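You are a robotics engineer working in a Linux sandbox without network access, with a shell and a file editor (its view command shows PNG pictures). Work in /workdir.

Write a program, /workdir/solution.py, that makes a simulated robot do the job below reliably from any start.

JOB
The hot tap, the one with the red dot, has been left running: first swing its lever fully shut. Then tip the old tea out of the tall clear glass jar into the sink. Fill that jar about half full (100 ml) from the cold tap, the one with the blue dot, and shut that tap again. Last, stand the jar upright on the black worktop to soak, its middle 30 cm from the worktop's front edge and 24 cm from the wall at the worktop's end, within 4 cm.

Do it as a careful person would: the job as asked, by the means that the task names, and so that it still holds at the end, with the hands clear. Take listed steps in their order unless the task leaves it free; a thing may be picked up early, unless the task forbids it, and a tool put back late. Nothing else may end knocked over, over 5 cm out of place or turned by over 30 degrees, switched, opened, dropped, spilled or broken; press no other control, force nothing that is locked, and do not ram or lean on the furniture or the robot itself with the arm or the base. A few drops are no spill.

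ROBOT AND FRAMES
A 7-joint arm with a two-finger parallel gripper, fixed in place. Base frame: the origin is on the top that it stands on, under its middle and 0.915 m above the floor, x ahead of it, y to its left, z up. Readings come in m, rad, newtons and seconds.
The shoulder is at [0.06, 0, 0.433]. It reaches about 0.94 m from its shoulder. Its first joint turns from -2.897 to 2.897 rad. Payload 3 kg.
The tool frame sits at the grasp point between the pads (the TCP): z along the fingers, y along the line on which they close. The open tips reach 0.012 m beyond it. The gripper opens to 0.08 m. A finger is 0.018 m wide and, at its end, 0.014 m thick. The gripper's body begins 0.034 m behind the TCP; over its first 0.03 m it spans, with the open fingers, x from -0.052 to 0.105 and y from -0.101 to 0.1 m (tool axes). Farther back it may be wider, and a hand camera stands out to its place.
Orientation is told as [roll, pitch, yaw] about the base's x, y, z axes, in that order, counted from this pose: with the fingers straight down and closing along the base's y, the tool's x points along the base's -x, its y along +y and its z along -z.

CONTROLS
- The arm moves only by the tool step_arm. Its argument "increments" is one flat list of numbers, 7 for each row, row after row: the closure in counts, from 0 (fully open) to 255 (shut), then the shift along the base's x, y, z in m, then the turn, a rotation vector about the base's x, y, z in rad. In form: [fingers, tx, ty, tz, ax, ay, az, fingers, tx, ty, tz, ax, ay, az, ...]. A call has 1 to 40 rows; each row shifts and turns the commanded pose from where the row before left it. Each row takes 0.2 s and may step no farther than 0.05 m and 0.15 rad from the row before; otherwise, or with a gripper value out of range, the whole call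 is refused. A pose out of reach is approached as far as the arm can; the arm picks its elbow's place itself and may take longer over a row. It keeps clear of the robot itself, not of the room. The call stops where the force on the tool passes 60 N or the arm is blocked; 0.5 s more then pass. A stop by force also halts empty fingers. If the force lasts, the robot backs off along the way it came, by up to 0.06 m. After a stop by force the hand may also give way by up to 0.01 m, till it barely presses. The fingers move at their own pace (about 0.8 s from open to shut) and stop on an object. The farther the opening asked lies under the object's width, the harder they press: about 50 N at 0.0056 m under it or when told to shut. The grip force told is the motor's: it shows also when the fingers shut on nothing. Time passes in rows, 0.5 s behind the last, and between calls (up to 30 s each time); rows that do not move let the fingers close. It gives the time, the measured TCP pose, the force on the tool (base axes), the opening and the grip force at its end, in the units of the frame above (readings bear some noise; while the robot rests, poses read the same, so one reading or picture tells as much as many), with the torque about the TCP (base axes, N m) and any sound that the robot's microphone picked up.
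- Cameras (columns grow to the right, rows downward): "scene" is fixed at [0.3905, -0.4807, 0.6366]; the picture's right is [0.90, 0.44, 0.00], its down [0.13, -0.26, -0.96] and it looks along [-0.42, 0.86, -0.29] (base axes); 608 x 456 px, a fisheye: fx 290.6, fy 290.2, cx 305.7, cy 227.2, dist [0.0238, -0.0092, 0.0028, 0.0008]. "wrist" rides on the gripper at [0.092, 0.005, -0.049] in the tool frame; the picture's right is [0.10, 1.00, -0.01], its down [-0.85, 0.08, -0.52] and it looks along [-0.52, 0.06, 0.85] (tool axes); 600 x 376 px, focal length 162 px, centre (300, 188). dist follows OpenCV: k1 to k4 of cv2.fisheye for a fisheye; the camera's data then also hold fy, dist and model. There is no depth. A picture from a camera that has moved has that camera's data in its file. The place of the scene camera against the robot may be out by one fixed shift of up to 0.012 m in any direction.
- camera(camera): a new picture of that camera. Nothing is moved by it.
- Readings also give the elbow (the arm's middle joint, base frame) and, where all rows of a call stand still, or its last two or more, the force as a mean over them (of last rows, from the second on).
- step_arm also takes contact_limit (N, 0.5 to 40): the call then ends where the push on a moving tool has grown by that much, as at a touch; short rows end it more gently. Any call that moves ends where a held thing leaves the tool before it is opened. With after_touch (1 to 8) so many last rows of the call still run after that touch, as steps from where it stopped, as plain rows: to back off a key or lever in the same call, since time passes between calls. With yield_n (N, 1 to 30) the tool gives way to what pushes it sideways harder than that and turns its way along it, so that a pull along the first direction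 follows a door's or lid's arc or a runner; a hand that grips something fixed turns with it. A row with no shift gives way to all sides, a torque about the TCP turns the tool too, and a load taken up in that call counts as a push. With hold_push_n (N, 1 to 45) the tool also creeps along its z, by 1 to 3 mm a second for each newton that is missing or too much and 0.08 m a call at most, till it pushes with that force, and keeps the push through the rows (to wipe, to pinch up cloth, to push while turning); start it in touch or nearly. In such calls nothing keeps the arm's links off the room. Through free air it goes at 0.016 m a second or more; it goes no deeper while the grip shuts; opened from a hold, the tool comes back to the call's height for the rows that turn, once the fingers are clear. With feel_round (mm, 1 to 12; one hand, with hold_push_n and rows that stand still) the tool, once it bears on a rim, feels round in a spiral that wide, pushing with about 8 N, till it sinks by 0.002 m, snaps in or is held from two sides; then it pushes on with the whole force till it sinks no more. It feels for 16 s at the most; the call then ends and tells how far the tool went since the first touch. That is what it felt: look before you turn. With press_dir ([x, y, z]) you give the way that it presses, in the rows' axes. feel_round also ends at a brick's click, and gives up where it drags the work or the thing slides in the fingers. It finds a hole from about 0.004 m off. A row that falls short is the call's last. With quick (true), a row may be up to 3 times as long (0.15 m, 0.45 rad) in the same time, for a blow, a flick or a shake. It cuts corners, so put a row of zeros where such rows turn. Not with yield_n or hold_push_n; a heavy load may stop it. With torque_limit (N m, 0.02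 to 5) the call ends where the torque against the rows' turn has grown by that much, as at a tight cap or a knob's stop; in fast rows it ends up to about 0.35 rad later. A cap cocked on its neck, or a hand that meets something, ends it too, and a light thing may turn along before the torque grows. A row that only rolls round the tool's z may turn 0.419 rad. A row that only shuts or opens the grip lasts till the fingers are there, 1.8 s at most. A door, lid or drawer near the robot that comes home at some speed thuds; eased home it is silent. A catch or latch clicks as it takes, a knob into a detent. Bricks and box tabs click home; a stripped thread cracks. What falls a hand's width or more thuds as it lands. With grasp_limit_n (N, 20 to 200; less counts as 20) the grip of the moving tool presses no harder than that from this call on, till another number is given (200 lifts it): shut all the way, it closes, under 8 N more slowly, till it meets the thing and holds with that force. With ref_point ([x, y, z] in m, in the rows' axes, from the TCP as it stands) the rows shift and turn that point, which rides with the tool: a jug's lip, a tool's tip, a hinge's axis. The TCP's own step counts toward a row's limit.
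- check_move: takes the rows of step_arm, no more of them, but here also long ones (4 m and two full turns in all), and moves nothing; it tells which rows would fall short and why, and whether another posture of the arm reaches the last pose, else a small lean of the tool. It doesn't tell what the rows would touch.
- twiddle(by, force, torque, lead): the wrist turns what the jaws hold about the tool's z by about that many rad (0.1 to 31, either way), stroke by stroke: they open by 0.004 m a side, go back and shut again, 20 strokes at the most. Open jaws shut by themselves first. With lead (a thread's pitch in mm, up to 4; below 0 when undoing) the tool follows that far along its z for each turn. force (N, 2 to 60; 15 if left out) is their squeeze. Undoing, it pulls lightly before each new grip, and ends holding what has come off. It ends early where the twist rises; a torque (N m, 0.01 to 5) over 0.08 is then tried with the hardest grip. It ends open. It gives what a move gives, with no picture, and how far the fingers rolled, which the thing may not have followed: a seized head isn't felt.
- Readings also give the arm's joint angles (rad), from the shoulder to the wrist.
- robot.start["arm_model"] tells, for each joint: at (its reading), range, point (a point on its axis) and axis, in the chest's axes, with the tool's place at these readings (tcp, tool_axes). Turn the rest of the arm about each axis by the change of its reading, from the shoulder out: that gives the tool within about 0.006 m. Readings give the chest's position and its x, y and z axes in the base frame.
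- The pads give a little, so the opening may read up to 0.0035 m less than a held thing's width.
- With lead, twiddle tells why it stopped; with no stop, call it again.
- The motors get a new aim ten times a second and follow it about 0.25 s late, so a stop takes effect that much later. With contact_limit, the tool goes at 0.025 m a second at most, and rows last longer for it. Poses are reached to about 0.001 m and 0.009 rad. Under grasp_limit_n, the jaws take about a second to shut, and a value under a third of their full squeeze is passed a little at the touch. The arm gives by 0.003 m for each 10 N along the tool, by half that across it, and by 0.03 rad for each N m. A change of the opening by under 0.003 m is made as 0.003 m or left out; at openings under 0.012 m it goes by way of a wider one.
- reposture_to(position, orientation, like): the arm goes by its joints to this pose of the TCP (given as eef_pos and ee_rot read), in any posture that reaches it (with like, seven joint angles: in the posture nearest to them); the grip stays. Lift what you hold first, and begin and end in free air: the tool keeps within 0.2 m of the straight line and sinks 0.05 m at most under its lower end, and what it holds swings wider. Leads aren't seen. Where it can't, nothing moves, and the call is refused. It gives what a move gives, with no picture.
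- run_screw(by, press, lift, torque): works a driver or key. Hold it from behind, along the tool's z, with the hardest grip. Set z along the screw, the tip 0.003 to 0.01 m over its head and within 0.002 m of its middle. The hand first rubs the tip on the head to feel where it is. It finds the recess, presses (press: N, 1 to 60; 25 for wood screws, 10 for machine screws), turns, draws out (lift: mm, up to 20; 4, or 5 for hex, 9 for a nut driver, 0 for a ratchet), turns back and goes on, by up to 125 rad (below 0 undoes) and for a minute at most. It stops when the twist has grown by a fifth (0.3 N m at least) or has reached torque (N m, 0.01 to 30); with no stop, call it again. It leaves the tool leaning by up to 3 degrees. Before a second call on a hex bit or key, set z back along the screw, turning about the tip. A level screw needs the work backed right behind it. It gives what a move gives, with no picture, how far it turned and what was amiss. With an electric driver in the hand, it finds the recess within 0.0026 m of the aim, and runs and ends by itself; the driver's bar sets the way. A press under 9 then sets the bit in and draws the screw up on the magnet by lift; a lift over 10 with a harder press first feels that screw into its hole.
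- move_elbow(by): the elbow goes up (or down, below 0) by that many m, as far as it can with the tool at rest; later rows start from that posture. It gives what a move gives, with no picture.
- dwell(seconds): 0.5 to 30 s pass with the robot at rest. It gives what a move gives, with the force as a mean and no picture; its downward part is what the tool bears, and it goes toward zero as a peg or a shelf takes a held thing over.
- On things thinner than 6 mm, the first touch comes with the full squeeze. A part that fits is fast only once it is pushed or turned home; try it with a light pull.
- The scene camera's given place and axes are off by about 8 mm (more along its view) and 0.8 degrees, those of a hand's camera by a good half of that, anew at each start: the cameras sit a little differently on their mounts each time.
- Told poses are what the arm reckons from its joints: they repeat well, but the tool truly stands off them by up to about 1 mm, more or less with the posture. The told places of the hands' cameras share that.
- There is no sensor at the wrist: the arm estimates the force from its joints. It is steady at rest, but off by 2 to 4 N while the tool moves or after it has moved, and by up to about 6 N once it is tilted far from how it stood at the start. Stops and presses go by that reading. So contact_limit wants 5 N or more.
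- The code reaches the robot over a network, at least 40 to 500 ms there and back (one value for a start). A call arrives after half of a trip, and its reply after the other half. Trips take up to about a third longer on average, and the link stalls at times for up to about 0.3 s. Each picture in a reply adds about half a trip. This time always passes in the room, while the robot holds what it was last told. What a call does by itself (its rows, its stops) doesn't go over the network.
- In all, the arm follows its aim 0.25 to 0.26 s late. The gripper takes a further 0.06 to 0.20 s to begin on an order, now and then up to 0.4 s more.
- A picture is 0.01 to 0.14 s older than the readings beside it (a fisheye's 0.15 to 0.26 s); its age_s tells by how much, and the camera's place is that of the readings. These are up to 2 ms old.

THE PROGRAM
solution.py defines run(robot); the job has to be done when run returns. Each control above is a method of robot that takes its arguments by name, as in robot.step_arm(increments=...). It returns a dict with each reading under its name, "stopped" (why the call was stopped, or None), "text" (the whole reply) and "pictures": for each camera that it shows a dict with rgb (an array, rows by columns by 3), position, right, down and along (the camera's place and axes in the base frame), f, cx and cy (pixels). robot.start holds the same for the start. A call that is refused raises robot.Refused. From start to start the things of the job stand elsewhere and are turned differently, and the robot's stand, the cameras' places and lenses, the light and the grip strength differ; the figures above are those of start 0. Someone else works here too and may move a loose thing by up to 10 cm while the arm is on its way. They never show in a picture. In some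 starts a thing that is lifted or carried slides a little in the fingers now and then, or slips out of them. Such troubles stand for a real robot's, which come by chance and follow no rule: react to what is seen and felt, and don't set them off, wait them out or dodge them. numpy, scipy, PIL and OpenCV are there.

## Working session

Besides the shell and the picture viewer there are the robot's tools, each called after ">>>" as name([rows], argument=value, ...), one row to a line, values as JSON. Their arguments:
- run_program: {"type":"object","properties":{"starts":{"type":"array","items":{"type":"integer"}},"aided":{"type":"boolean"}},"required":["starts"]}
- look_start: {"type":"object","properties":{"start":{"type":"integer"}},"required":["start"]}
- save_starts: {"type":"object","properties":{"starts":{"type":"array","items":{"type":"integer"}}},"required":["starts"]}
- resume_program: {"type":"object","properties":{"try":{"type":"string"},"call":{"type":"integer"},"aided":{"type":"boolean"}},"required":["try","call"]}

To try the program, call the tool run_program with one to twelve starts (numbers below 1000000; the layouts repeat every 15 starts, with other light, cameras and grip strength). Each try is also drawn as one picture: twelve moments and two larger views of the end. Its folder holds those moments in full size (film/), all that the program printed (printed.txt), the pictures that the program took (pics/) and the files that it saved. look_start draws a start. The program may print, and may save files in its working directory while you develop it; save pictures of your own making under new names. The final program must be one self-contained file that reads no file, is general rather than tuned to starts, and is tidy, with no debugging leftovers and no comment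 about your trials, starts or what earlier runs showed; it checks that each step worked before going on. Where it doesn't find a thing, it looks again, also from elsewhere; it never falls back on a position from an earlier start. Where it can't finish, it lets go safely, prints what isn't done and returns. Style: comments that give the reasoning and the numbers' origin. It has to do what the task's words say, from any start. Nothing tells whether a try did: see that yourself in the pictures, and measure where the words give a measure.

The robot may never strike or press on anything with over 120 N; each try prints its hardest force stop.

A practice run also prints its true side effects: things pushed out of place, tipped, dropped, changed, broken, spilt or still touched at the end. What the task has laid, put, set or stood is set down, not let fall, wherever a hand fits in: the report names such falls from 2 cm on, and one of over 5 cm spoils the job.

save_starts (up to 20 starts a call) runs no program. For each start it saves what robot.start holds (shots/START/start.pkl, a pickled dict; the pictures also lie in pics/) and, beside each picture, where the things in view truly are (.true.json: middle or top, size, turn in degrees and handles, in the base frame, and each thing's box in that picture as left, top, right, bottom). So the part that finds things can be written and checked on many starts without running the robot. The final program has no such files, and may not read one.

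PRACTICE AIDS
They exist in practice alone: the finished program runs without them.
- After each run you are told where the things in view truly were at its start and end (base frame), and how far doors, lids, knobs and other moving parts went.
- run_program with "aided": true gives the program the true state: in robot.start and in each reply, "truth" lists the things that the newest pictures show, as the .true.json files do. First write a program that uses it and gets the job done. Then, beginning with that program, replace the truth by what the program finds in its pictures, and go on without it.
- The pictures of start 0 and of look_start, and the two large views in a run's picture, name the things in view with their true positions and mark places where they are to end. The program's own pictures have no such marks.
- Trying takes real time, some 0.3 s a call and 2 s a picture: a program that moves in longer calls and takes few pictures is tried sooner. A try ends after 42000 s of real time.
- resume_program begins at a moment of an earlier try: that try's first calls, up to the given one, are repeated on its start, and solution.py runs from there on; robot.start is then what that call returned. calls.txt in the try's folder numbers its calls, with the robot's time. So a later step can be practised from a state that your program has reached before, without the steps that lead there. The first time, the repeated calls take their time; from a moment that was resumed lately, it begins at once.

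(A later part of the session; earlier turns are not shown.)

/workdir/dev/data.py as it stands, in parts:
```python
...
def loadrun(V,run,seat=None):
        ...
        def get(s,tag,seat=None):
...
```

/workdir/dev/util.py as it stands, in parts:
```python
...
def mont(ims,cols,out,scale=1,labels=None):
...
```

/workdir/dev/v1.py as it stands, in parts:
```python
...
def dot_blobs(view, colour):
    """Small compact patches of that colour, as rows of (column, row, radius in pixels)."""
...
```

```bash
cd /workdir; ls dev; ls runs | head -80; cat dev/base.py
```

```text
a.png
b.png
base.py
data.py
e1.py
e2.py
e3.py
e4.py
e5.py
kin.py
m1.py
m_scene0.png
m_scene1.png
m_wrist0.png
m_wrist1.png
seats.pkl
t1.py
tab.py
tab2.py
util.py
v1.py
002_start1
003_start3
004_start0
005_start1
005_start11
005_start13
005_start14
005_start2
005_start3
005_start4
005_start5
005_start6
005_start7
005_start8
005_start9
006_start5
007_start14
008_start1
008_start11
008_start13
008_start20
008_start21
008_start22
008_start23
008_start24
008_start25
008_start26
008_start27
008_start6
import numpy as np, cv2, json, pickle, time
from scipy.spatial.transform import Rotation as Rot
np.set_printoptions(precision=4,suppress=True,linewidth=200)
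R0=np.diag([-1.,1,-1])
def Rz(a): return Rot.from_rotvec([0,0,a]).as_matrix()
def Ry(a): return Rot.from_rotvec([0,a,0]).as_matrix()
def Rx(a): return Rot.from_rotvec([a,0,0]).as_matrix()
rad=np.radians
def ori(yaw,lean=0,roll=0):
    return Rz(rad(yaw))@Ry(-rad(lean))@R0@Rz(rad(roll))
class Arm:
    def __init__(s,robot):
        s.r=robot; s.grip=0; s.T={}; s.upd(robot.start)
    def upd(s,o):
        s.o=o
        if 'eef_pos' in o:
            s.p=np.array(o['eef_pos']); s.R=Rot.from_euler('xyz',o['ee_rot']).as_matrix()@R0
        tr=o.get('truth')
        if tr:
            for t in (tr['things'] if isinstance(tr,dict) else tr): s.T[t['name']]=t
        return o
    def frame(s):
        T=s.T
        h=np.array(T['hot tap lever']['pivot']); we=np.array(T['worktop end']['top']); sk=np.array(T['sink']['centre'])
        s.yaw=np.arctan2(*(we-sk)[[1,0]])+rad(5.2); s.K=Rz(s.yaw); s.O=np.array([h[0],h[1],we[2]])
        json.dump({'yaw':s.yaw,'O':list(s.O)},open('frame.json','w'))
    def B(s,q): return s.O+s.K@np.array(q,float)
    def C(s,p): return s.K.T@(np.array(p)-s.O)
    def rows(s,way,v=0.04,w=0.12):
        rows=[];p,R=s.p,s.R
        for p1,R1 in way:
            d=np.array(p1)-p; rv=Rot.from_matrix(R1@R.T).as_rotvec()
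            n=max(1,int(np.ceil(max(np.linalg.norm(d)/v,np.linalg.norm(rv)/w))))
            rows+=[[s.grip,*(d/n),*(rv/n)]]*n; p,R=np.array(p1),R1
        return rows
    def run(s,rows,**k):
        for i in range(0,len(rows),40):
            o=s.upd(s.r.step_arm(increments=[float(x) for r in rows[i:i+40] for x in r],**k))
            if o['stopped']: print('STOP',o['stopped']); break
        return o
    def go(s,p,R,v=0.04,w=0.12,**k): return s.run(s.rows([(p,R)],v,w),**k)
    def goc(s,q,R,**k):
        o=s.go(s.B(q),s.K@R,**k)
        print('t %.1f'%o['clock'],'at',s.C(s.p),'err',s.C(s.p)-q,'roterr',Rot.from_matrix(s.R@(s.K@R).T).as_rotvec(),'F',o['contact_force'],'q',o['joint angles'])
        return o
    def pic(s,c='wrist'):
        return s.upd(s.r.camera(camera=c))['pictures'][c]
```

```bash
cd /workdir; cat dev/e3.py; echo ------; cat dev/e5.py
```

```text
LOG=[]
def run(robot):
    a=Arm(robot); a.frame()
    last=[None,None]
    upd=a.upd
    def watch(o):
        upd(o)
        J=[t for t in o.get('truth',[]) if t['name']=='small glass jar']
        if J and 'eef_pos' in o:
            c=np.array(J[0]['centre']); w=a.C(c); h=a.R.T@(c-a.p)
            if last[0] is not None and min(np.linalg.norm(w-last[0]),np.linalg.norm(h-last[1]))>.0025:
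                print('!! t',o['clock'],'jar',last[0],'->',w,'inhand',last[1],'->',h,'tilt',J[0]['tilt'],'gap',o['finger_gap'],o['finger_force'],o['stopped'])
            last[:]=w,h
        ex=[k for k in o if k not in('stopped','text','clock','eef_pos','ee_rot','contact_force','torque','finger_gap','finger_force','joint angles','elbow',"joints allow a turn about the tool's z of",'chest position','chest axes','truth','pictures','taken','mean force')]
        if ex: print('!! extra',{k:o[k] for k in ex})
        return o
    a.upd=watch
    def snap(tag,c='wrist'):
        p=a.pic(c); LOG.append(dict(tag=tag,cam=c,truth=a.o.get('truth'),p=list(a.p),R=a.R.tolist(),grip=a.grip)); json.dump(LOG,open('log.json','w'))
    def S(y,l): return ori(y,l,180)
    sh=a.C([.06,0,.433])
    for q,R in [([sh[0]+.39,sh[1]+.06,.28],S(130,25)),([sh[0]+.39,sh[1]+.06,.26],S(85,65)),([0.07,-0.09,0.22],S(60,45)),([0.12,-0.1,0.23],S(135,20)),([0.09,-0.19,0.12],S(85,75))]:
        a.goc(q,R); snap('look')
    a.goc([.07,-.17,.2],S(95,55))
    def lever(piv,ang,off,z=0.15,r=0.058):
        t=rad(ang); return np.array([piv[0]+r*np.sin(t)+off*np.cos(t),piv[1]-r*np.cos(t)+off*np.sin(t),z])
    def arc(piv,a0,a1,off):
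        way=[(a.B(lever(piv,x,off)),a.K@S(90+x,45)) for x in np.linspace(a0,a1,int(abs(a1-a0)/2.5)+2)]
        o=a.run(a.rows(way,v=.005)); print('arc',o['contact_force'],o['finger_force'],o['joint angles'])
    hot=[0,0]; cold=[.18,-.004]
    a.grip=96
    a.goc(lever(hot,20,0,.2),S(105,45)); snap('overhot')
    a.goc(lever(hot,40,0,.185),S(130,45)); snap('overhot')
    a.goc(lever(hot,40,0),S(130,45),contact_limit=10)
    arc(hot,42,-5,-.017); snap('athot')
    a.goc(lever(hot,0,0),S(90,45)); a.goc(lever(hot,0,0,.19),S(90,45)); snap('shut')
    a.grip=0
    a.goc([.07,-.17,.2],S(90,55));a.goc([0.09,-0.19,0.12],S(85,75)); snap('nostream')
    a.goc([.15,-.25,.22],S(70,65))
    a.goc([.33,-.3,.25],S(40,68)); snap('survey')
    a.goc([.46,-.36,.25],S(30,55)); snap('survey')
    a.goc([.45,-.18,.25],S(25,55)); snap('survey')
    def side(xy,dy=28): return np.degrees(np.arctan2(xy[1]-sh[1],xy[0]-sh[0]))+dy
    def at(xy,y,back,z): return np.array([xy[0]-back*np.cos(rad(y)),xy[1]-back*np.sin(rad(y)),z])
    def jar(): return a.C(a.T['small glass jar']['centre'])
    def pick():
        for k in range(3):
            j=jar(); y=side(j)
            a.goc(at(j,y,.07,.2),S(y,78)); snap('high')
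            if np.linalg.norm(jar()-j)>.005: continue
            a.goc(at(j,y,.06,.1),S(y,78)); snap('pre')
            if np.linalg.norm(jar()-j)<.005: break
            a.goc(at(j,y,.07,.2),S(y,78))
        a.goc(at(j,y,.004,.083),S(y,78),contact_limit=10); snap('grasp')
        a.grip=255; o=a.run([[255,0,0,0,0,0,0]]*5); print('GRIP',o['finger_gap'],o['finger_force'])
        a.goc(at(j,y,.004,.1),S(y,78),v=.01); snap('held')
    def put(j):
        y=side(j)
        a.goc(at(j,y,.004,.1),S(y,78),v=.025,w=.08); snap('held')
        if a.C(a.p)[2]<0 or robot.dwell(seconds=.5)['finger_gap']<.05: raise StopIteration
        a.goc(at(j,y,.004,.076),S(y,78),contact_limit=6,v=.003); snap('down')
        a.grip=0; a.run([[0]*7]*5)
        a.goc(at(j,y,.06,.1),S(y,78),v=.02); snap('post'); a.goc(at(j,y,.08,.22),S(y,70))
    try:
        pick()
        a.goc([.14,-.21,.1],S(60,78),v=.025); snap('held')
        a.goc([.14,-.21,.08],ori(60,78,180-60)); a.goc([.14,-.21,.08],ori(60,78,180-125),w=.06); a.upd(robot.dwell(seconds=2))
        a.goc([.14,-.21,.1],S(60,78)); snap('emptied')
        put([.42,-.33])
        a.grip=96
        a.goc(lever(cold,0,0,.21),S(90,45)); snap('overcold')
        a.goc(lever(cold,0,0),S(90,45),contact_limit=10)
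        ang=10+int(a.o['clock']*10)%4*4
        arc(cold,-2,ang,.017); snap('atcold'); print('COLD',a.T['cold tap lever']['now'],ang)
        a.goc(lever(cold,ang,0),S(90+ang,45)); a.goc(lever(cold,ang,0,.2),S(90+ang,45)); a.grip=0
        a.goc([.16,-.19,.2],S(90,60)); a.goc([.12,-.2,.12],S(75,75)); snap('stream')
        a.goc([.22,-.22,.14],S(85,75)); snap('stream')
        a.goc([.22,-.25,.22],S(60,70))
        pick()
        a.goc([.16,-.21,.1],S(70,78),v=.025)
        a.goc(at([.18,-.114],70,.06,.03),S(70,78),v=.025); snap('prefill')
        a.goc(at([.18,-.114],70,.008,.03),S(70,78),v=.025)
        F=[]
        for i in range(6):
            o=a.upd(robot.dwell(seconds=.5)); F.append((o['clock'],o['mean force'][2]))
        print('FLOW',F,np.polyfit(*np.array(F).T,1)[0]/-.00981); snap('fill')
        a.goc(at([.18,-.114],70,.06,.03),S(70,78),v=.025); snap('filled')
        a.goc([.16,-.21,.1],S(70,78),v=.025)
        put([.42,-.33])
        a.grip=96
        a.goc(lever(cold,ang,0,.21),S(90+ang,45)); snap('overcold')
        a.goc(lever(cold,ang,0),S(90+ang,45),contact_limit=10)
        arc(cold,ang+4,-5,-.017)
        a.goc(lever(cold,0,0),S(90,45)); a.goc(lever(cold,0,0,.19),S(90,45)); snap('shutcold'); a.grip=0
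        a.goc([.22,-.25,.22],S(60,70))
        pick(); put([.475,-.161])
    except StopIteration:
        print('!! lost'); snap('lost'); snap('lost','scene')
    print(' '*1500)
------
LOG=[];OUT=[]
def run(robot):
    a=Arm(robot); a.frame()
    last=[None,None]; ph=['']
    upd=a.upd
    def say(*x): OUT.append(' '.join(map(str,x))); open('out.txt','w').write('\n'.join(OUT)+'\n')
    globals()['print']=lambda *x:None
    def watch(o):
        upd(o)
        J=[t for t in o.get('truth',[]) if t['name']=='small glass jar']
        if J and 'eef_pos' in o:
            c=np.array(J[0]['centre']); w=a.C(c); h=a.R.T@(c-a.p)
            if last[0] is not None and (np.linalg.norm(h-last[1]) if a.grip==255 else np.linalg.norm(w-last[0]))>.0025:
                say('t',o['clock'],ph[0],'jar',np.round(1000*last[0]),np.round(1000*w),'hand',np.round(1000*last[1]),np.round(1000*h),'tilt',J[0]['tilt'],'gap',o['finger_gap'],o['finger_force'],(o['stopped'] or '')[:48],o.get('heard',''))
            last[:]=w,h
        if a.grip==255 and o.get('finger_gap',1)<.03: raise StopIteration
        return o
    a.upd=watch
    def snap(tag,c='wrist'):
        p=a.pic(c); LOG.append(dict(tag=tag,cam=c,truth=a.o.get('truth'),p=list(a.p),R=a.R.tolist(),grip=a.grip)); json.dump(LOG,open('log.json','w'))
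    def S(y,l=80): return ori(y,l,180)
    sh=a.C([.06,0,.433])
    a.go(a.B([.12,-.2,.28]),a.R); a.goc([.12,-.2,.28],S(130,25)); a.goc([.15,-.25,.25],S(70,65))
    a.goc([.33,-.3,.25],S(40,68)); snap('survey')
    def side(xy,dy=28): return np.degrees(np.arctan2(xy[1]-sh[1],xy[0]-sh[0]))+dy
    def at(xy,y,back,z): return np.array([xy[0]-back*np.cos(rad(y)),xy[1]-back*np.sin(rad(y)),z])
    def jar(): return a.C(a.T['small glass jar']['centre'])
    def G(n,*x,**k): ph[0]=n; a.goc(*x,**k)
    def pick(n):
        for k in range(3):
            j=jar(); y=side(j)
            G('high'+n,at(j,y,.07,.2),S(y))
            if np.linalg.norm(jar()-j)>.005: continue
            G('pre'+n,at(j,y,.06,.09),S(y)); snap('pre')
            if np.linalg.norm(jar()-j)<.005: break
            a.goc(at(j,y,.07,.2),S(y))
        G('in'+n,at(j,y,-.001,.075),S(y),v=.01)
        a.grip=255; o=a.run([[255,0,0,0,0,0,0]]*5)
        G('lift'+n,at(j,y,-.001,.115),S(y),v=.01); snap('held')
    def put(n,j):
        y=side(j)
        G('carry'+n,at(j,y,-.001,.115),S(y),v=.025,w=.08); snap('held')
        G('down'+n,at(j,y,-.001,.068),S(y),contact_limit=6,v=.004)
        a.grip=0; a.run([[0]*7]*5)
        G('back'+n,at(j,y,.06,.1),S(y),v=.02); a.goc(at(j,y,.08,.22),S(y,70)); a.goc([.2,-.2,.22],S(70,70))
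    try:
        pick('1')
        G('hub',[.33,-.27,.115],S(40),v=.025)
        G('sink',[.14,-.22,.115],S(60),v=.025); snap('held')
        G('pour',[.14,-.21,.085],ori(60,80,180-60)); G('pour2',[.14,-.21,.085],ori(60,80,180-125),w=.06); a.upd(robot.dwell(seconds=2))
        G('unpour',[.14,-.22,.115],S(60)); snap('emptied')
        put('1',[.42,-.33]); pick('2')
        G('sink2',[.16,-.22,.115],S(65),v=.025)
        G('prefill',at([.18,-.114],65,.06,.03),S(65),v=.025); snap('prefill')
        G('fill',at([.18,-.114],65,.003,.03),S(65),v=.025); a.upd(robot.dwell(seconds=10))
        G('unfill',at([.18,-.114],65,.06,.03),S(65),v=.025)
        G('rise',[.16,-.22,.115],S(65),v=.025)
        put('2',[.42,-.33]); pick('3'); put('3',[.475,-.161])
    except StopIteration:
        say('lost'); snap('lost'); snap('lost','scene')
```

```bash
cd /workdir; cat dev/v1.py; echo ------; cat dev/t1.py; echo -----; cat dev/data.py; echo -----; cat dev/util.py; echo ----; cat dev/kin.py
```

```text
import cv2
import numpy as np
from scipy.optimize import least_squares
from scipy.spatial.transform import Rotation

UP = np.array([0.0, 0.0, 1.0])
DOT_RADIUS = 0.0072


def unit(v):
    return v / np.linalg.norm(v, axis=-1, keepdims=True)


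def turn(rotvec):
    return Rotation.from_rotvec(rotvec).as_matrix()


def heading(deg):
    """Level unit vector(s) that many degrees anticlockwise from the x axis."""
    a = np.radians(deg)
    return np.stack([np.cos(a), np.sin(a), np.zeros_like(a)], axis=-1)


class View:
    """A wrist picture with the camera's pose; axes holds right, down, along as columns."""

    def __init__(self, picture, position, axes, tcp, tool, gap):
        self.rgb = np.asarray(picture["rgb"], np.float32)
        self.grey = cv2.GaussianBlur(self.rgb.mean(axis=2), (0, 0), 0.7)
        self.f, self.centre = picture["f"], np.array([picture["cx"], picture["cy"]])
        self.position, self.axes = position, axes
        self.hand = self._hand_mask(tcp, tool, gap)
        # Contrast is judged on a log scale, which takes the exposure out; the offset keeps
        # the grain in the black worktop from counting as edges.
        self.tone = self.masked(np.log(self.grey + 20.0))

    def _hand_mask(self, tcp, tool, gap):
        """Pixels that the gripper covers, from its given sizes plus a few millimetres."""
        parts = [[(x, y, z) for x, z in ((-0.016, -0.032), (0.04, -0.06)) for y in (-0.11, 0.11)]]
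        for side in (-1, 1):
            parts.append([(x, side * (gap / 2 + y), z) for x in (-0.012, 0.012)
                          for y, z in ((-0.002, 0.014), (0.016, 0.014), (-0.002, -0.036), (0.03, -0.036))])
        mask = np.zeros(self.grey.shape, np.uint8)
        for corners in parts:
            pixels = self.project(tcp + np.array(corners) @ tool.T)
            cv2.fillConvexPoly(mask, cv2.convexHull(np.round(pixels).astype(np.int32)), 1)
        return mask > 0

    def masked(self, image):
        return np.where(self.hand, np.nan, image).astype(np.float32)

    def project(self, points):
        local = (points - self.position) @ self.axes
        return self.centre + self.f * local[..., :2] / np.maximum(local[..., 2:], 1e-4)

    def rays(self, pixels):
        xy = (np.asarray(pixels) - self.centre) / self.f
        return unit(np.concatenate([xy, np.ones_like(xy[..., :1])], axis=-1) @ self.axes.T)

    def depth(self, points):
        return (points - self.position) @ self.axes[:, 2]

    def at_pixels(self, pixels, image=None):
        """Bilinear samples of an image (the tone by default); NaN where nothing is seen."""
        image = self.tone if image is None else image
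        flat = np.clip(pixels, -9, 9999).reshape(-1, 2).astype(np.float32)
        table = np.resize(flat, (len(flat) // 1000 + 1, 1000, 2))   # cv2.remap wants a 2-D table
        values = cv2.remap(image, table, None, cv2.INTER_LINEAR, borderValue=np.nan)
        return values.ravel()[:len(flat)].reshape(pixels.shape[:-1])

    def at(self, points, image=None):
        return self.at_pixels(self.project(points), image)


def room_heading(views):
    """Direction of the room's level edges in degrees, modulo 90.

    A straight edge and the camera span a plane; if the edge is level it runs along that
    plane's level line. Counter, sill and floorboards all agree on it and outvote the rest.
    """
    votes, weights = [], []
    for view in views:
        lines = cv2.createLineSegmentDetector().detect(view.grey.astype(np.uint8))[0]
        if lines is None:
            continue
        ends = lines.reshape(-1, 2, 2)
        ends = ends[np.isfinite(view.at_pixels(ends.mean(axis=1)))]
        normals = unit(np.cross(view.rays(ends[:, 0]), view.rays(ends[:, 1])))
        lengths = np.linalg.norm(ends[:, 0] - ends[:, 1], axis=1)
        # Upright planes may hold upright edges, and level planes fix no direction.
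        telling = (np.abs(normals[:, 2]) > 0.08) & (np.abs(normals[:, 2]) < 0.92)
        votes.append(np.degrees(np.arctan2(normals[:, 1], normals[:, 0])))
        weights.append(np.maximum(lengths - 15, 0) * telling)
    votes, weights = np.concatenate(votes), np.concatenate(weights)
    trials = np.arange(0, 90, 0.1)
    misses = (votes - trials[:, None] + 45) % 90 - 45
    return trials[np.argmax(np.exp(-0.5 * (misses / 1.5) ** 2) @ weights)]


def dot_blobs(view, colour):
    """Small compact patches of that colour, as rows of (column, row, radius in pixels)."""
    red, green, blue = cv2.split(cv2.GaussianBlur(view.rgb, (0, 0), 0.6))
    if colour == "red":     # the last term rejects both pink and brown
        excess = red - (green + blue) / 2 - 1.5 * np.abs(green - blue)
    else:
        excess = np.minimum(blue - red, 2 * (blue - green))
    strong = (excess > 25) & (excess > 0.2 * np.maximum(red, blue)) & ~view.hand
    count, labels, stats, _ = cv2.connectedComponentsWithStats(strong.astype(np.uint8))
    blobs = []
    for label in range(1, count):
        left, top, width, height, area = stats[label]
        if 5 <= area <= 1500 and area > 0.4 * width * height:
            box = np.s_[top:top + height, left:left + width]
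            patch = np.where(labels[box] == label, excess[box], 0)
            rows, columns = np.nonzero(patch > 0.5 * patch.max())
            blobs.append((left + columns.mean(), top + rows.mean(), np.sqrt(len(rows) / np.pi)))
    return np.array(blobs).reshape(-1, 3)


def dot_candidates(first, second, colour):
    """Places where both views see a dot-sized patch, each with its misfit."""
    found = []
    others = dot_blobs(second, colour)
    for a in dot_blobs(first, colour):
        for b in others:
            rays = np.stack([first.rays(a[:2]), -second.rays(b[:2])], axis=1)
            ranges = np.linalg.lstsq(rays, second.position - first.position, rcond=None)[0]
            p, q = first.position + ranges[0] * rays[:, 0], second.position - ranges[1] * rays[:, 1]
            if ranges.min() < 0.08 or ranges.max() > 0.6 or np.linalg.norm(p - q) > 0.015:
                continue
            radii = np.array([a[2] * first.depth(p), b[2] * second.depth(q)]) / first.f
            wrong_size = np.abs(np.log(radii / DOT_RADIUS)).max()
            if wrong_size < 0.6:
                found.append(((p + q) / 2, np.linalg.norm(p - q) / 0.015 + wrong_size))
    return found


def find_dots(first, second):
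    """The red and the blue dot: level with each other and side by side along the counter."""
    pairs = []
    blues = dot_candidates(first, second, "blue")
    for red, red_misfit in dot_candidates(first, second, "red"):
        for blue, blue_misfit in blues:
            along, across, rise = np.abs(blue - red)
            if 0.1 < along < 0.3 and across < 0.04 and rise < 0.025:
                pairs.append((red_misfit + blue_misfit, np.array([red, blue])))
    return min(pairs, key=lambda pair: pair[0])[1] if pairs else None


def adjust_dots(views, dots):
    """Fit both dots and the camera's seating error to all sightings of the dots.

    Returns the dots, the error (shift and turn, in the camera's axes) and the median miss in
    pixels. The stated error of the hand camera, 4 mm and half a degree, is the prior.
    """
    sightings = []
    for view in views:
        for index, colour in enumerate(("red", "blue")):
            blobs = dot_blobs(view, colour)
            if len(blobs):
                offsets = np.linalg.norm(np.cross(view.rays(blobs[:, :2]), dots[index] - view.position), axis=1)
                near = blobs[offsets < 0.018]
                if len(near):
                    sightings.append((view, index, near[np.argmax(near[:, 2]), :2]))

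    def misses(x):
        seat = turn(x[9:])
        local = np.array([((x[3 * i:3 * i + 3] - v.position) @ v.axes - x[6:9]) @ seat for v, i, _ in sightings])
        seen = np.array([(pixel - v.centre) / v.f for v, _, pixel in sightings])
        return views[0].f * (local[:, :2] / local[:, 2:] - seen).ravel()

    fit = least_squares(lambda x: np.concatenate([misses(x) / 0.4, x[6:9] / 0.004, x[9:] / 0.008]),
                        np.concatenate([dots.ravel(), np.zeros(6)]), loss="soft_l1", x_scale=0.001)
    return fit.x[:6].reshape(2, 3), fit.x[6:], misses(fit.x)
------
import v1 as V, pickle, time
from data import *
from kin import startinfo,R0
np.set_printoptions(precision=1)
e=[]
for s in range(20):
    d,T,O,K=startinfo(s); p=d['pictures']['wrist']
    v=V.View(p,p['position'],np.stack([p['right'],p['down'],p['along']],1),np.array(d['eef_pos']),R0,.08)
    e.append((V.room_heading([v])-np.degrees(np.arctan2(K[1,0],K[0,0]))+45)%90-45)
print(np.array(e))
S={}
for run in R5:
    r=loadrun(V,run); L=r.get('look'); t=time.time()
    dots=V.find_dots(L[0],L[1])
    if dots is None: print(run,'none'); continue
    d2,seat,m=V.adjust_dots(L[:4]+r.get('overhot'),dots)
    d3,seat3,m3=V.adjust_dots(L[:4]+r.get('overhot athot shut overcold atcold'),dots); S[run]=seat3
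    print(run[4:],'%.1f'%((V.room_heading(L)+45)%90-45),1000*dots[0],1000*d2.ravel(),1000*seat,1000*(seat3-seat)[:3],len(m)//2,'%.2f %.2f'%(np.median(abs(m)),abs(m).max()),'%.1fs'%(time.time()-t))
pickle.dump(S,open('seats.pkl','wb'))
-----
import util, json, glob, pickle, numpy as np
from scipy.spatial.transform import Rotation as Rot
def loadrun(V,run,seat=None):
    O,K=util.frame(run+'/../'+run) if 0 else (None,None)
    d=f'/workdir/runs/{run}'
    f=json.load(open(d+'/frame.json')); O=np.array(f['O']); K=V.turn([0,0,f['yaw']])
    L=[l for l in json.load(open(d+'/log.json')) if l['cam']=='wrist']
    P=sorted(glob.glob(d+'/pics/*_wrist.png'))[1:]
    assert len(P)==len(L),(len(P),len(L))
    class R:
        def get(s,tag,seat=None):
            out=[]
            for l,p in zip(L,P):
                if l['tag'] not in tag.split(): continue
                p=util.load(p); pos=K.T@(p['position']-O); ax=K.T@np.stack([p['right'],p['down'],p['along']],1)
                if s.seat is not None: pos=pos+ax@s.seat[:3]; ax=ax@V.turn(s.seat[3:])
                tcp=K.T@(np.array(l['p'])-O); tool=K.T@np.array(l['R'])
                v=V.View(p,pos,ax,tcp,tool,{0:.08,96:.05,255:.059}[l['grip']]); v.tcp=tcp; v.tool=tool; v.tag=l['tag']
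                v.T={t['name']:t for t in l['truth']}
                v.jar=K.T@(np.array(v.T['small glass jar']['centre'])-O) if 'small glass jar' in v.T else None
                out.append(v)
            return out
    r=R(); r.seat=seat; r.O=O; r.K=K; r.yaw=np.degrees(f['yaw']); return r
R5=[f'005_start{s}' for s in (1,2,3,5,6,7,8,9,11,13,14)]
-----
import numpy as np, cv2, json, glob, os, pickle
np.set_printoptions(precision=4,suppress=True,linewidth=200)
def load(path):
    d=json.load(open(path.replace('.png','.json')))
    for k in('position','right','down','along','dist'):
        if k in d: d[k]=np.array(d[k])
    d['rgb']=cv2.imread(path)[:,:,::-1].copy(); d['path']=path
    return d
def pics(run,cam='wrist'): return [load(p) for p in sorted(glob.glob(f'/workdir/runs/{run}*/pics/*_{cam}.png'))]
def mont(ims,cols,out,scale=1,labels=None):
    ims=[cv2.resize(np.ascontiguousarray(i),None,fx=scale,fy=scale,interpolation=cv2.INTER_CUBIC if scale>1 else cv2.INTER_AREA) for i in ims]
    ims=[np.dstack([i]*3) if i.ndim==2 else i for i in ims]
    h=max(i.shape[0] for i in ims); w=max(i.shape[1] for i in ims)
    rows=(len(ims)+cols-1)//cols
    M=np.zeros((rows*h,cols*w,3),np.uint8)
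    for k,i in enumerate(ims):
        y,x=k//cols*h,k%cols*w
        M[y:y+i.shape[0],x:x+i.shape[1]]=i
        if labels: cv2.putText(M,str(labels[k]),(x+3,y+14),0,.5,(255,255,0),1)
    cv2.imwrite(out,M[:,:,::-1])
def frame(run):
    f=json.load(open(glob.glob(f'/workdir/runs/{run}*/frame.json')[0])); c,s=np.cos(f['yaw']),np.sin(f['yaw'])
    return np.array(f['O']),np.array([[c,-s,0],[s,c,0],[0,0,1]])
def toC(p,O,K):
    q=dict(p); q['position']=K.T@(p['position']-O)
    for k in('right','down','along'): q[k]=K.T@p[k]
    return q
def ray(p,u,v):
    d=p['along']+p['right']*(u-p['cx'])/p['f']+p['down']*(v-p['cy'])/p['f']; return d/np.linalg.norm(d)
def onz(p,u,v,z):
    d=ray(p,u,v); return p['position']+d*(z-p['position'][2])/d[2]
def proj(p,X):
    d=np.asarray(X,float)-p['position']; z=d@p['along']; z=np.where(z>1e-3,z,np.nan)
    return np.stack([p['cx']+p['f']*(d@p['right'])/z,p['cy']+p['f']*(d@p['down'])/z],-1)
def ortho(p,u0,u1,v0,v1,z=0,res=.001):
    U,V=np.meshgrid(np.arange(u0,u1,res),np.arange(v1,v0,-res))
    m=np.nan_to_num(proj(p,np.dstack([U,V,0*U+z])),nan=-9).astype(np.float32)
    return cv2.remap(p['rgb'],m[...,0],m[...,1],cv2.INTER_CUBIC)
def tri(L):
    A=0;b=0
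    for p,u,v in L:
        d=ray(p,u,v); M=np.eye(3)-np.outer(d,d); A=A+M; b=b+M@p['position']
    X=np.linalg.solve(A,b); return X,[np.round(proj(p,X)-[u,v],1) for p,u,v in L]
----
from base import *
from scipy.optimize import least_squares
def startinfo(s):
    d=pickle.load(open(f'/workdir/shots/{s}/start.pkl','rb')); T={}
    for c in('scene','wrist'):
        for t in json.load(open(f'/workdir/shots/{s}/pics/000_{c}.true.json'))['things']: T[t['name']]=t
    h=np.array(T['hot tap lever']['pivot']); we=np.array(T['worktop end']['top']); sk=np.array(T['sink']['centre'])
    K=Rz(np.arctan2(*(we-sk)[[1,0]])+rad(5.2)); O=np.array([h[0],h[1],we[2]])
    return d,T,O,K
M=startinfo(0)[0]['arm_model']; CH=np.array([0,0,.433])
AT=np.array(M['at']);PT=np.array(M['point'])+CH;AX=np.array(M['axis']);RG=np.array(M['range'])
def fk(q):
    R=np.eye(3);t=np.zeros(3);P=[];A=[]
    Rs=Rot.from_rotvec(AX*(q-AT)[:,None]).as_matrix()
    for i in range(7):
        P.append(R@PT[i]+t);A.append(R@AX[i])
        t=t+R@(PT[i]-Rs[i]@PT[i]);R=R@Rs[i]
    return R@(np.array(M['tcp'])+CH)+t,R@np.array(M['tool_axes']).T,np.array(P),np.array(A)
def ik(p,R,q0,pref=None,it=100):
    q=np.array(q0,float)
    for k in range(it):
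        p1,R1,P,A=fk(q)
        e=np.r_[p-p1,.3*Rot.from_matrix(R@R1.T).as_rotvec()]
        J=np.vstack([np.cross(A,p1-P).T,.3*A.T])
        Ji=J.T@np.linalg.inv(J@J.T+1e-4*np.eye(6))
        g=np.zeros(7); g[2]=-(q[2]-(pref or 0))*.5
        dq=Ji@e+(g-Ji@J@g)*(k<it-20)
        dq*=min(1,.3/np.abs(dq).max()); q=np.clip(q+dq,RG[:,0],RG[:,1])
        if np.abs(dq).max()<1e-4: break
    return q,np.linalg.norm(e)
if __name__=='__main__':
  np.set_printoptions(precision=2)
  for s in (2,6,8,14,1):
    d,T,O,K=startinfo(s); sh=K.T@(np.array([.06,0,.433])-O); jar=K.T@(np.array(T['small glass jar']['centre'])-O)
    print('start',s,'sh',sh)
    for n,x in (('jar',[*jar[:2],.075]),('goal',[.475,-.161,.075]),('fill',[.18,-.114,.02])):
        r=np.degrees(np.arctan2(x[1]-sh[1],x[0]-sh[0]))
        for lean in (80,):
          for dy in ((20,40,60) if n!='fill' else (50,75)):
            q,e=ik(O+K@x,K@ori(r+dy,lean,180),[0.3,1,0,1.5,1.6,1,0])
            P,A=fk(q)[2:]
            print('  ',n,'yaw %.0f'%(r+dy),dy,lean,'err %.3f'%e,q,'wrist',K.T@(P[5]-O),'j6ax',K.T@A[5],'elb',K.T@(P[3]-O))
```

```bash
cd /workdir/dev; cat > t2.py <<'E'
import v1 as V
from data import *
import cv2
ims=[];lab=[]
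for run in ['005_start1','005_start2','005_start11','005_start13','005_start14']:
    r=loadrun(V,run); L=r.get('look')
    for k in (0,1,3):
        v=L[k]; im=v.rgb.astype(np.uint8).copy()
        for c,col in (('red',(255,255,0)),('blue',(0,255,0))):
            for b in V.dot_blobs(v,c): cv2.circle(im,(int(b[0]),int(b[1])),int(b[2])+6,col,1)
        ims.append(im); lab.append(run[4:]+' %d'%k)
util.mont(ims,3,'a.png',1,lab)
E
python t2.py
```

```text
(no output)
```

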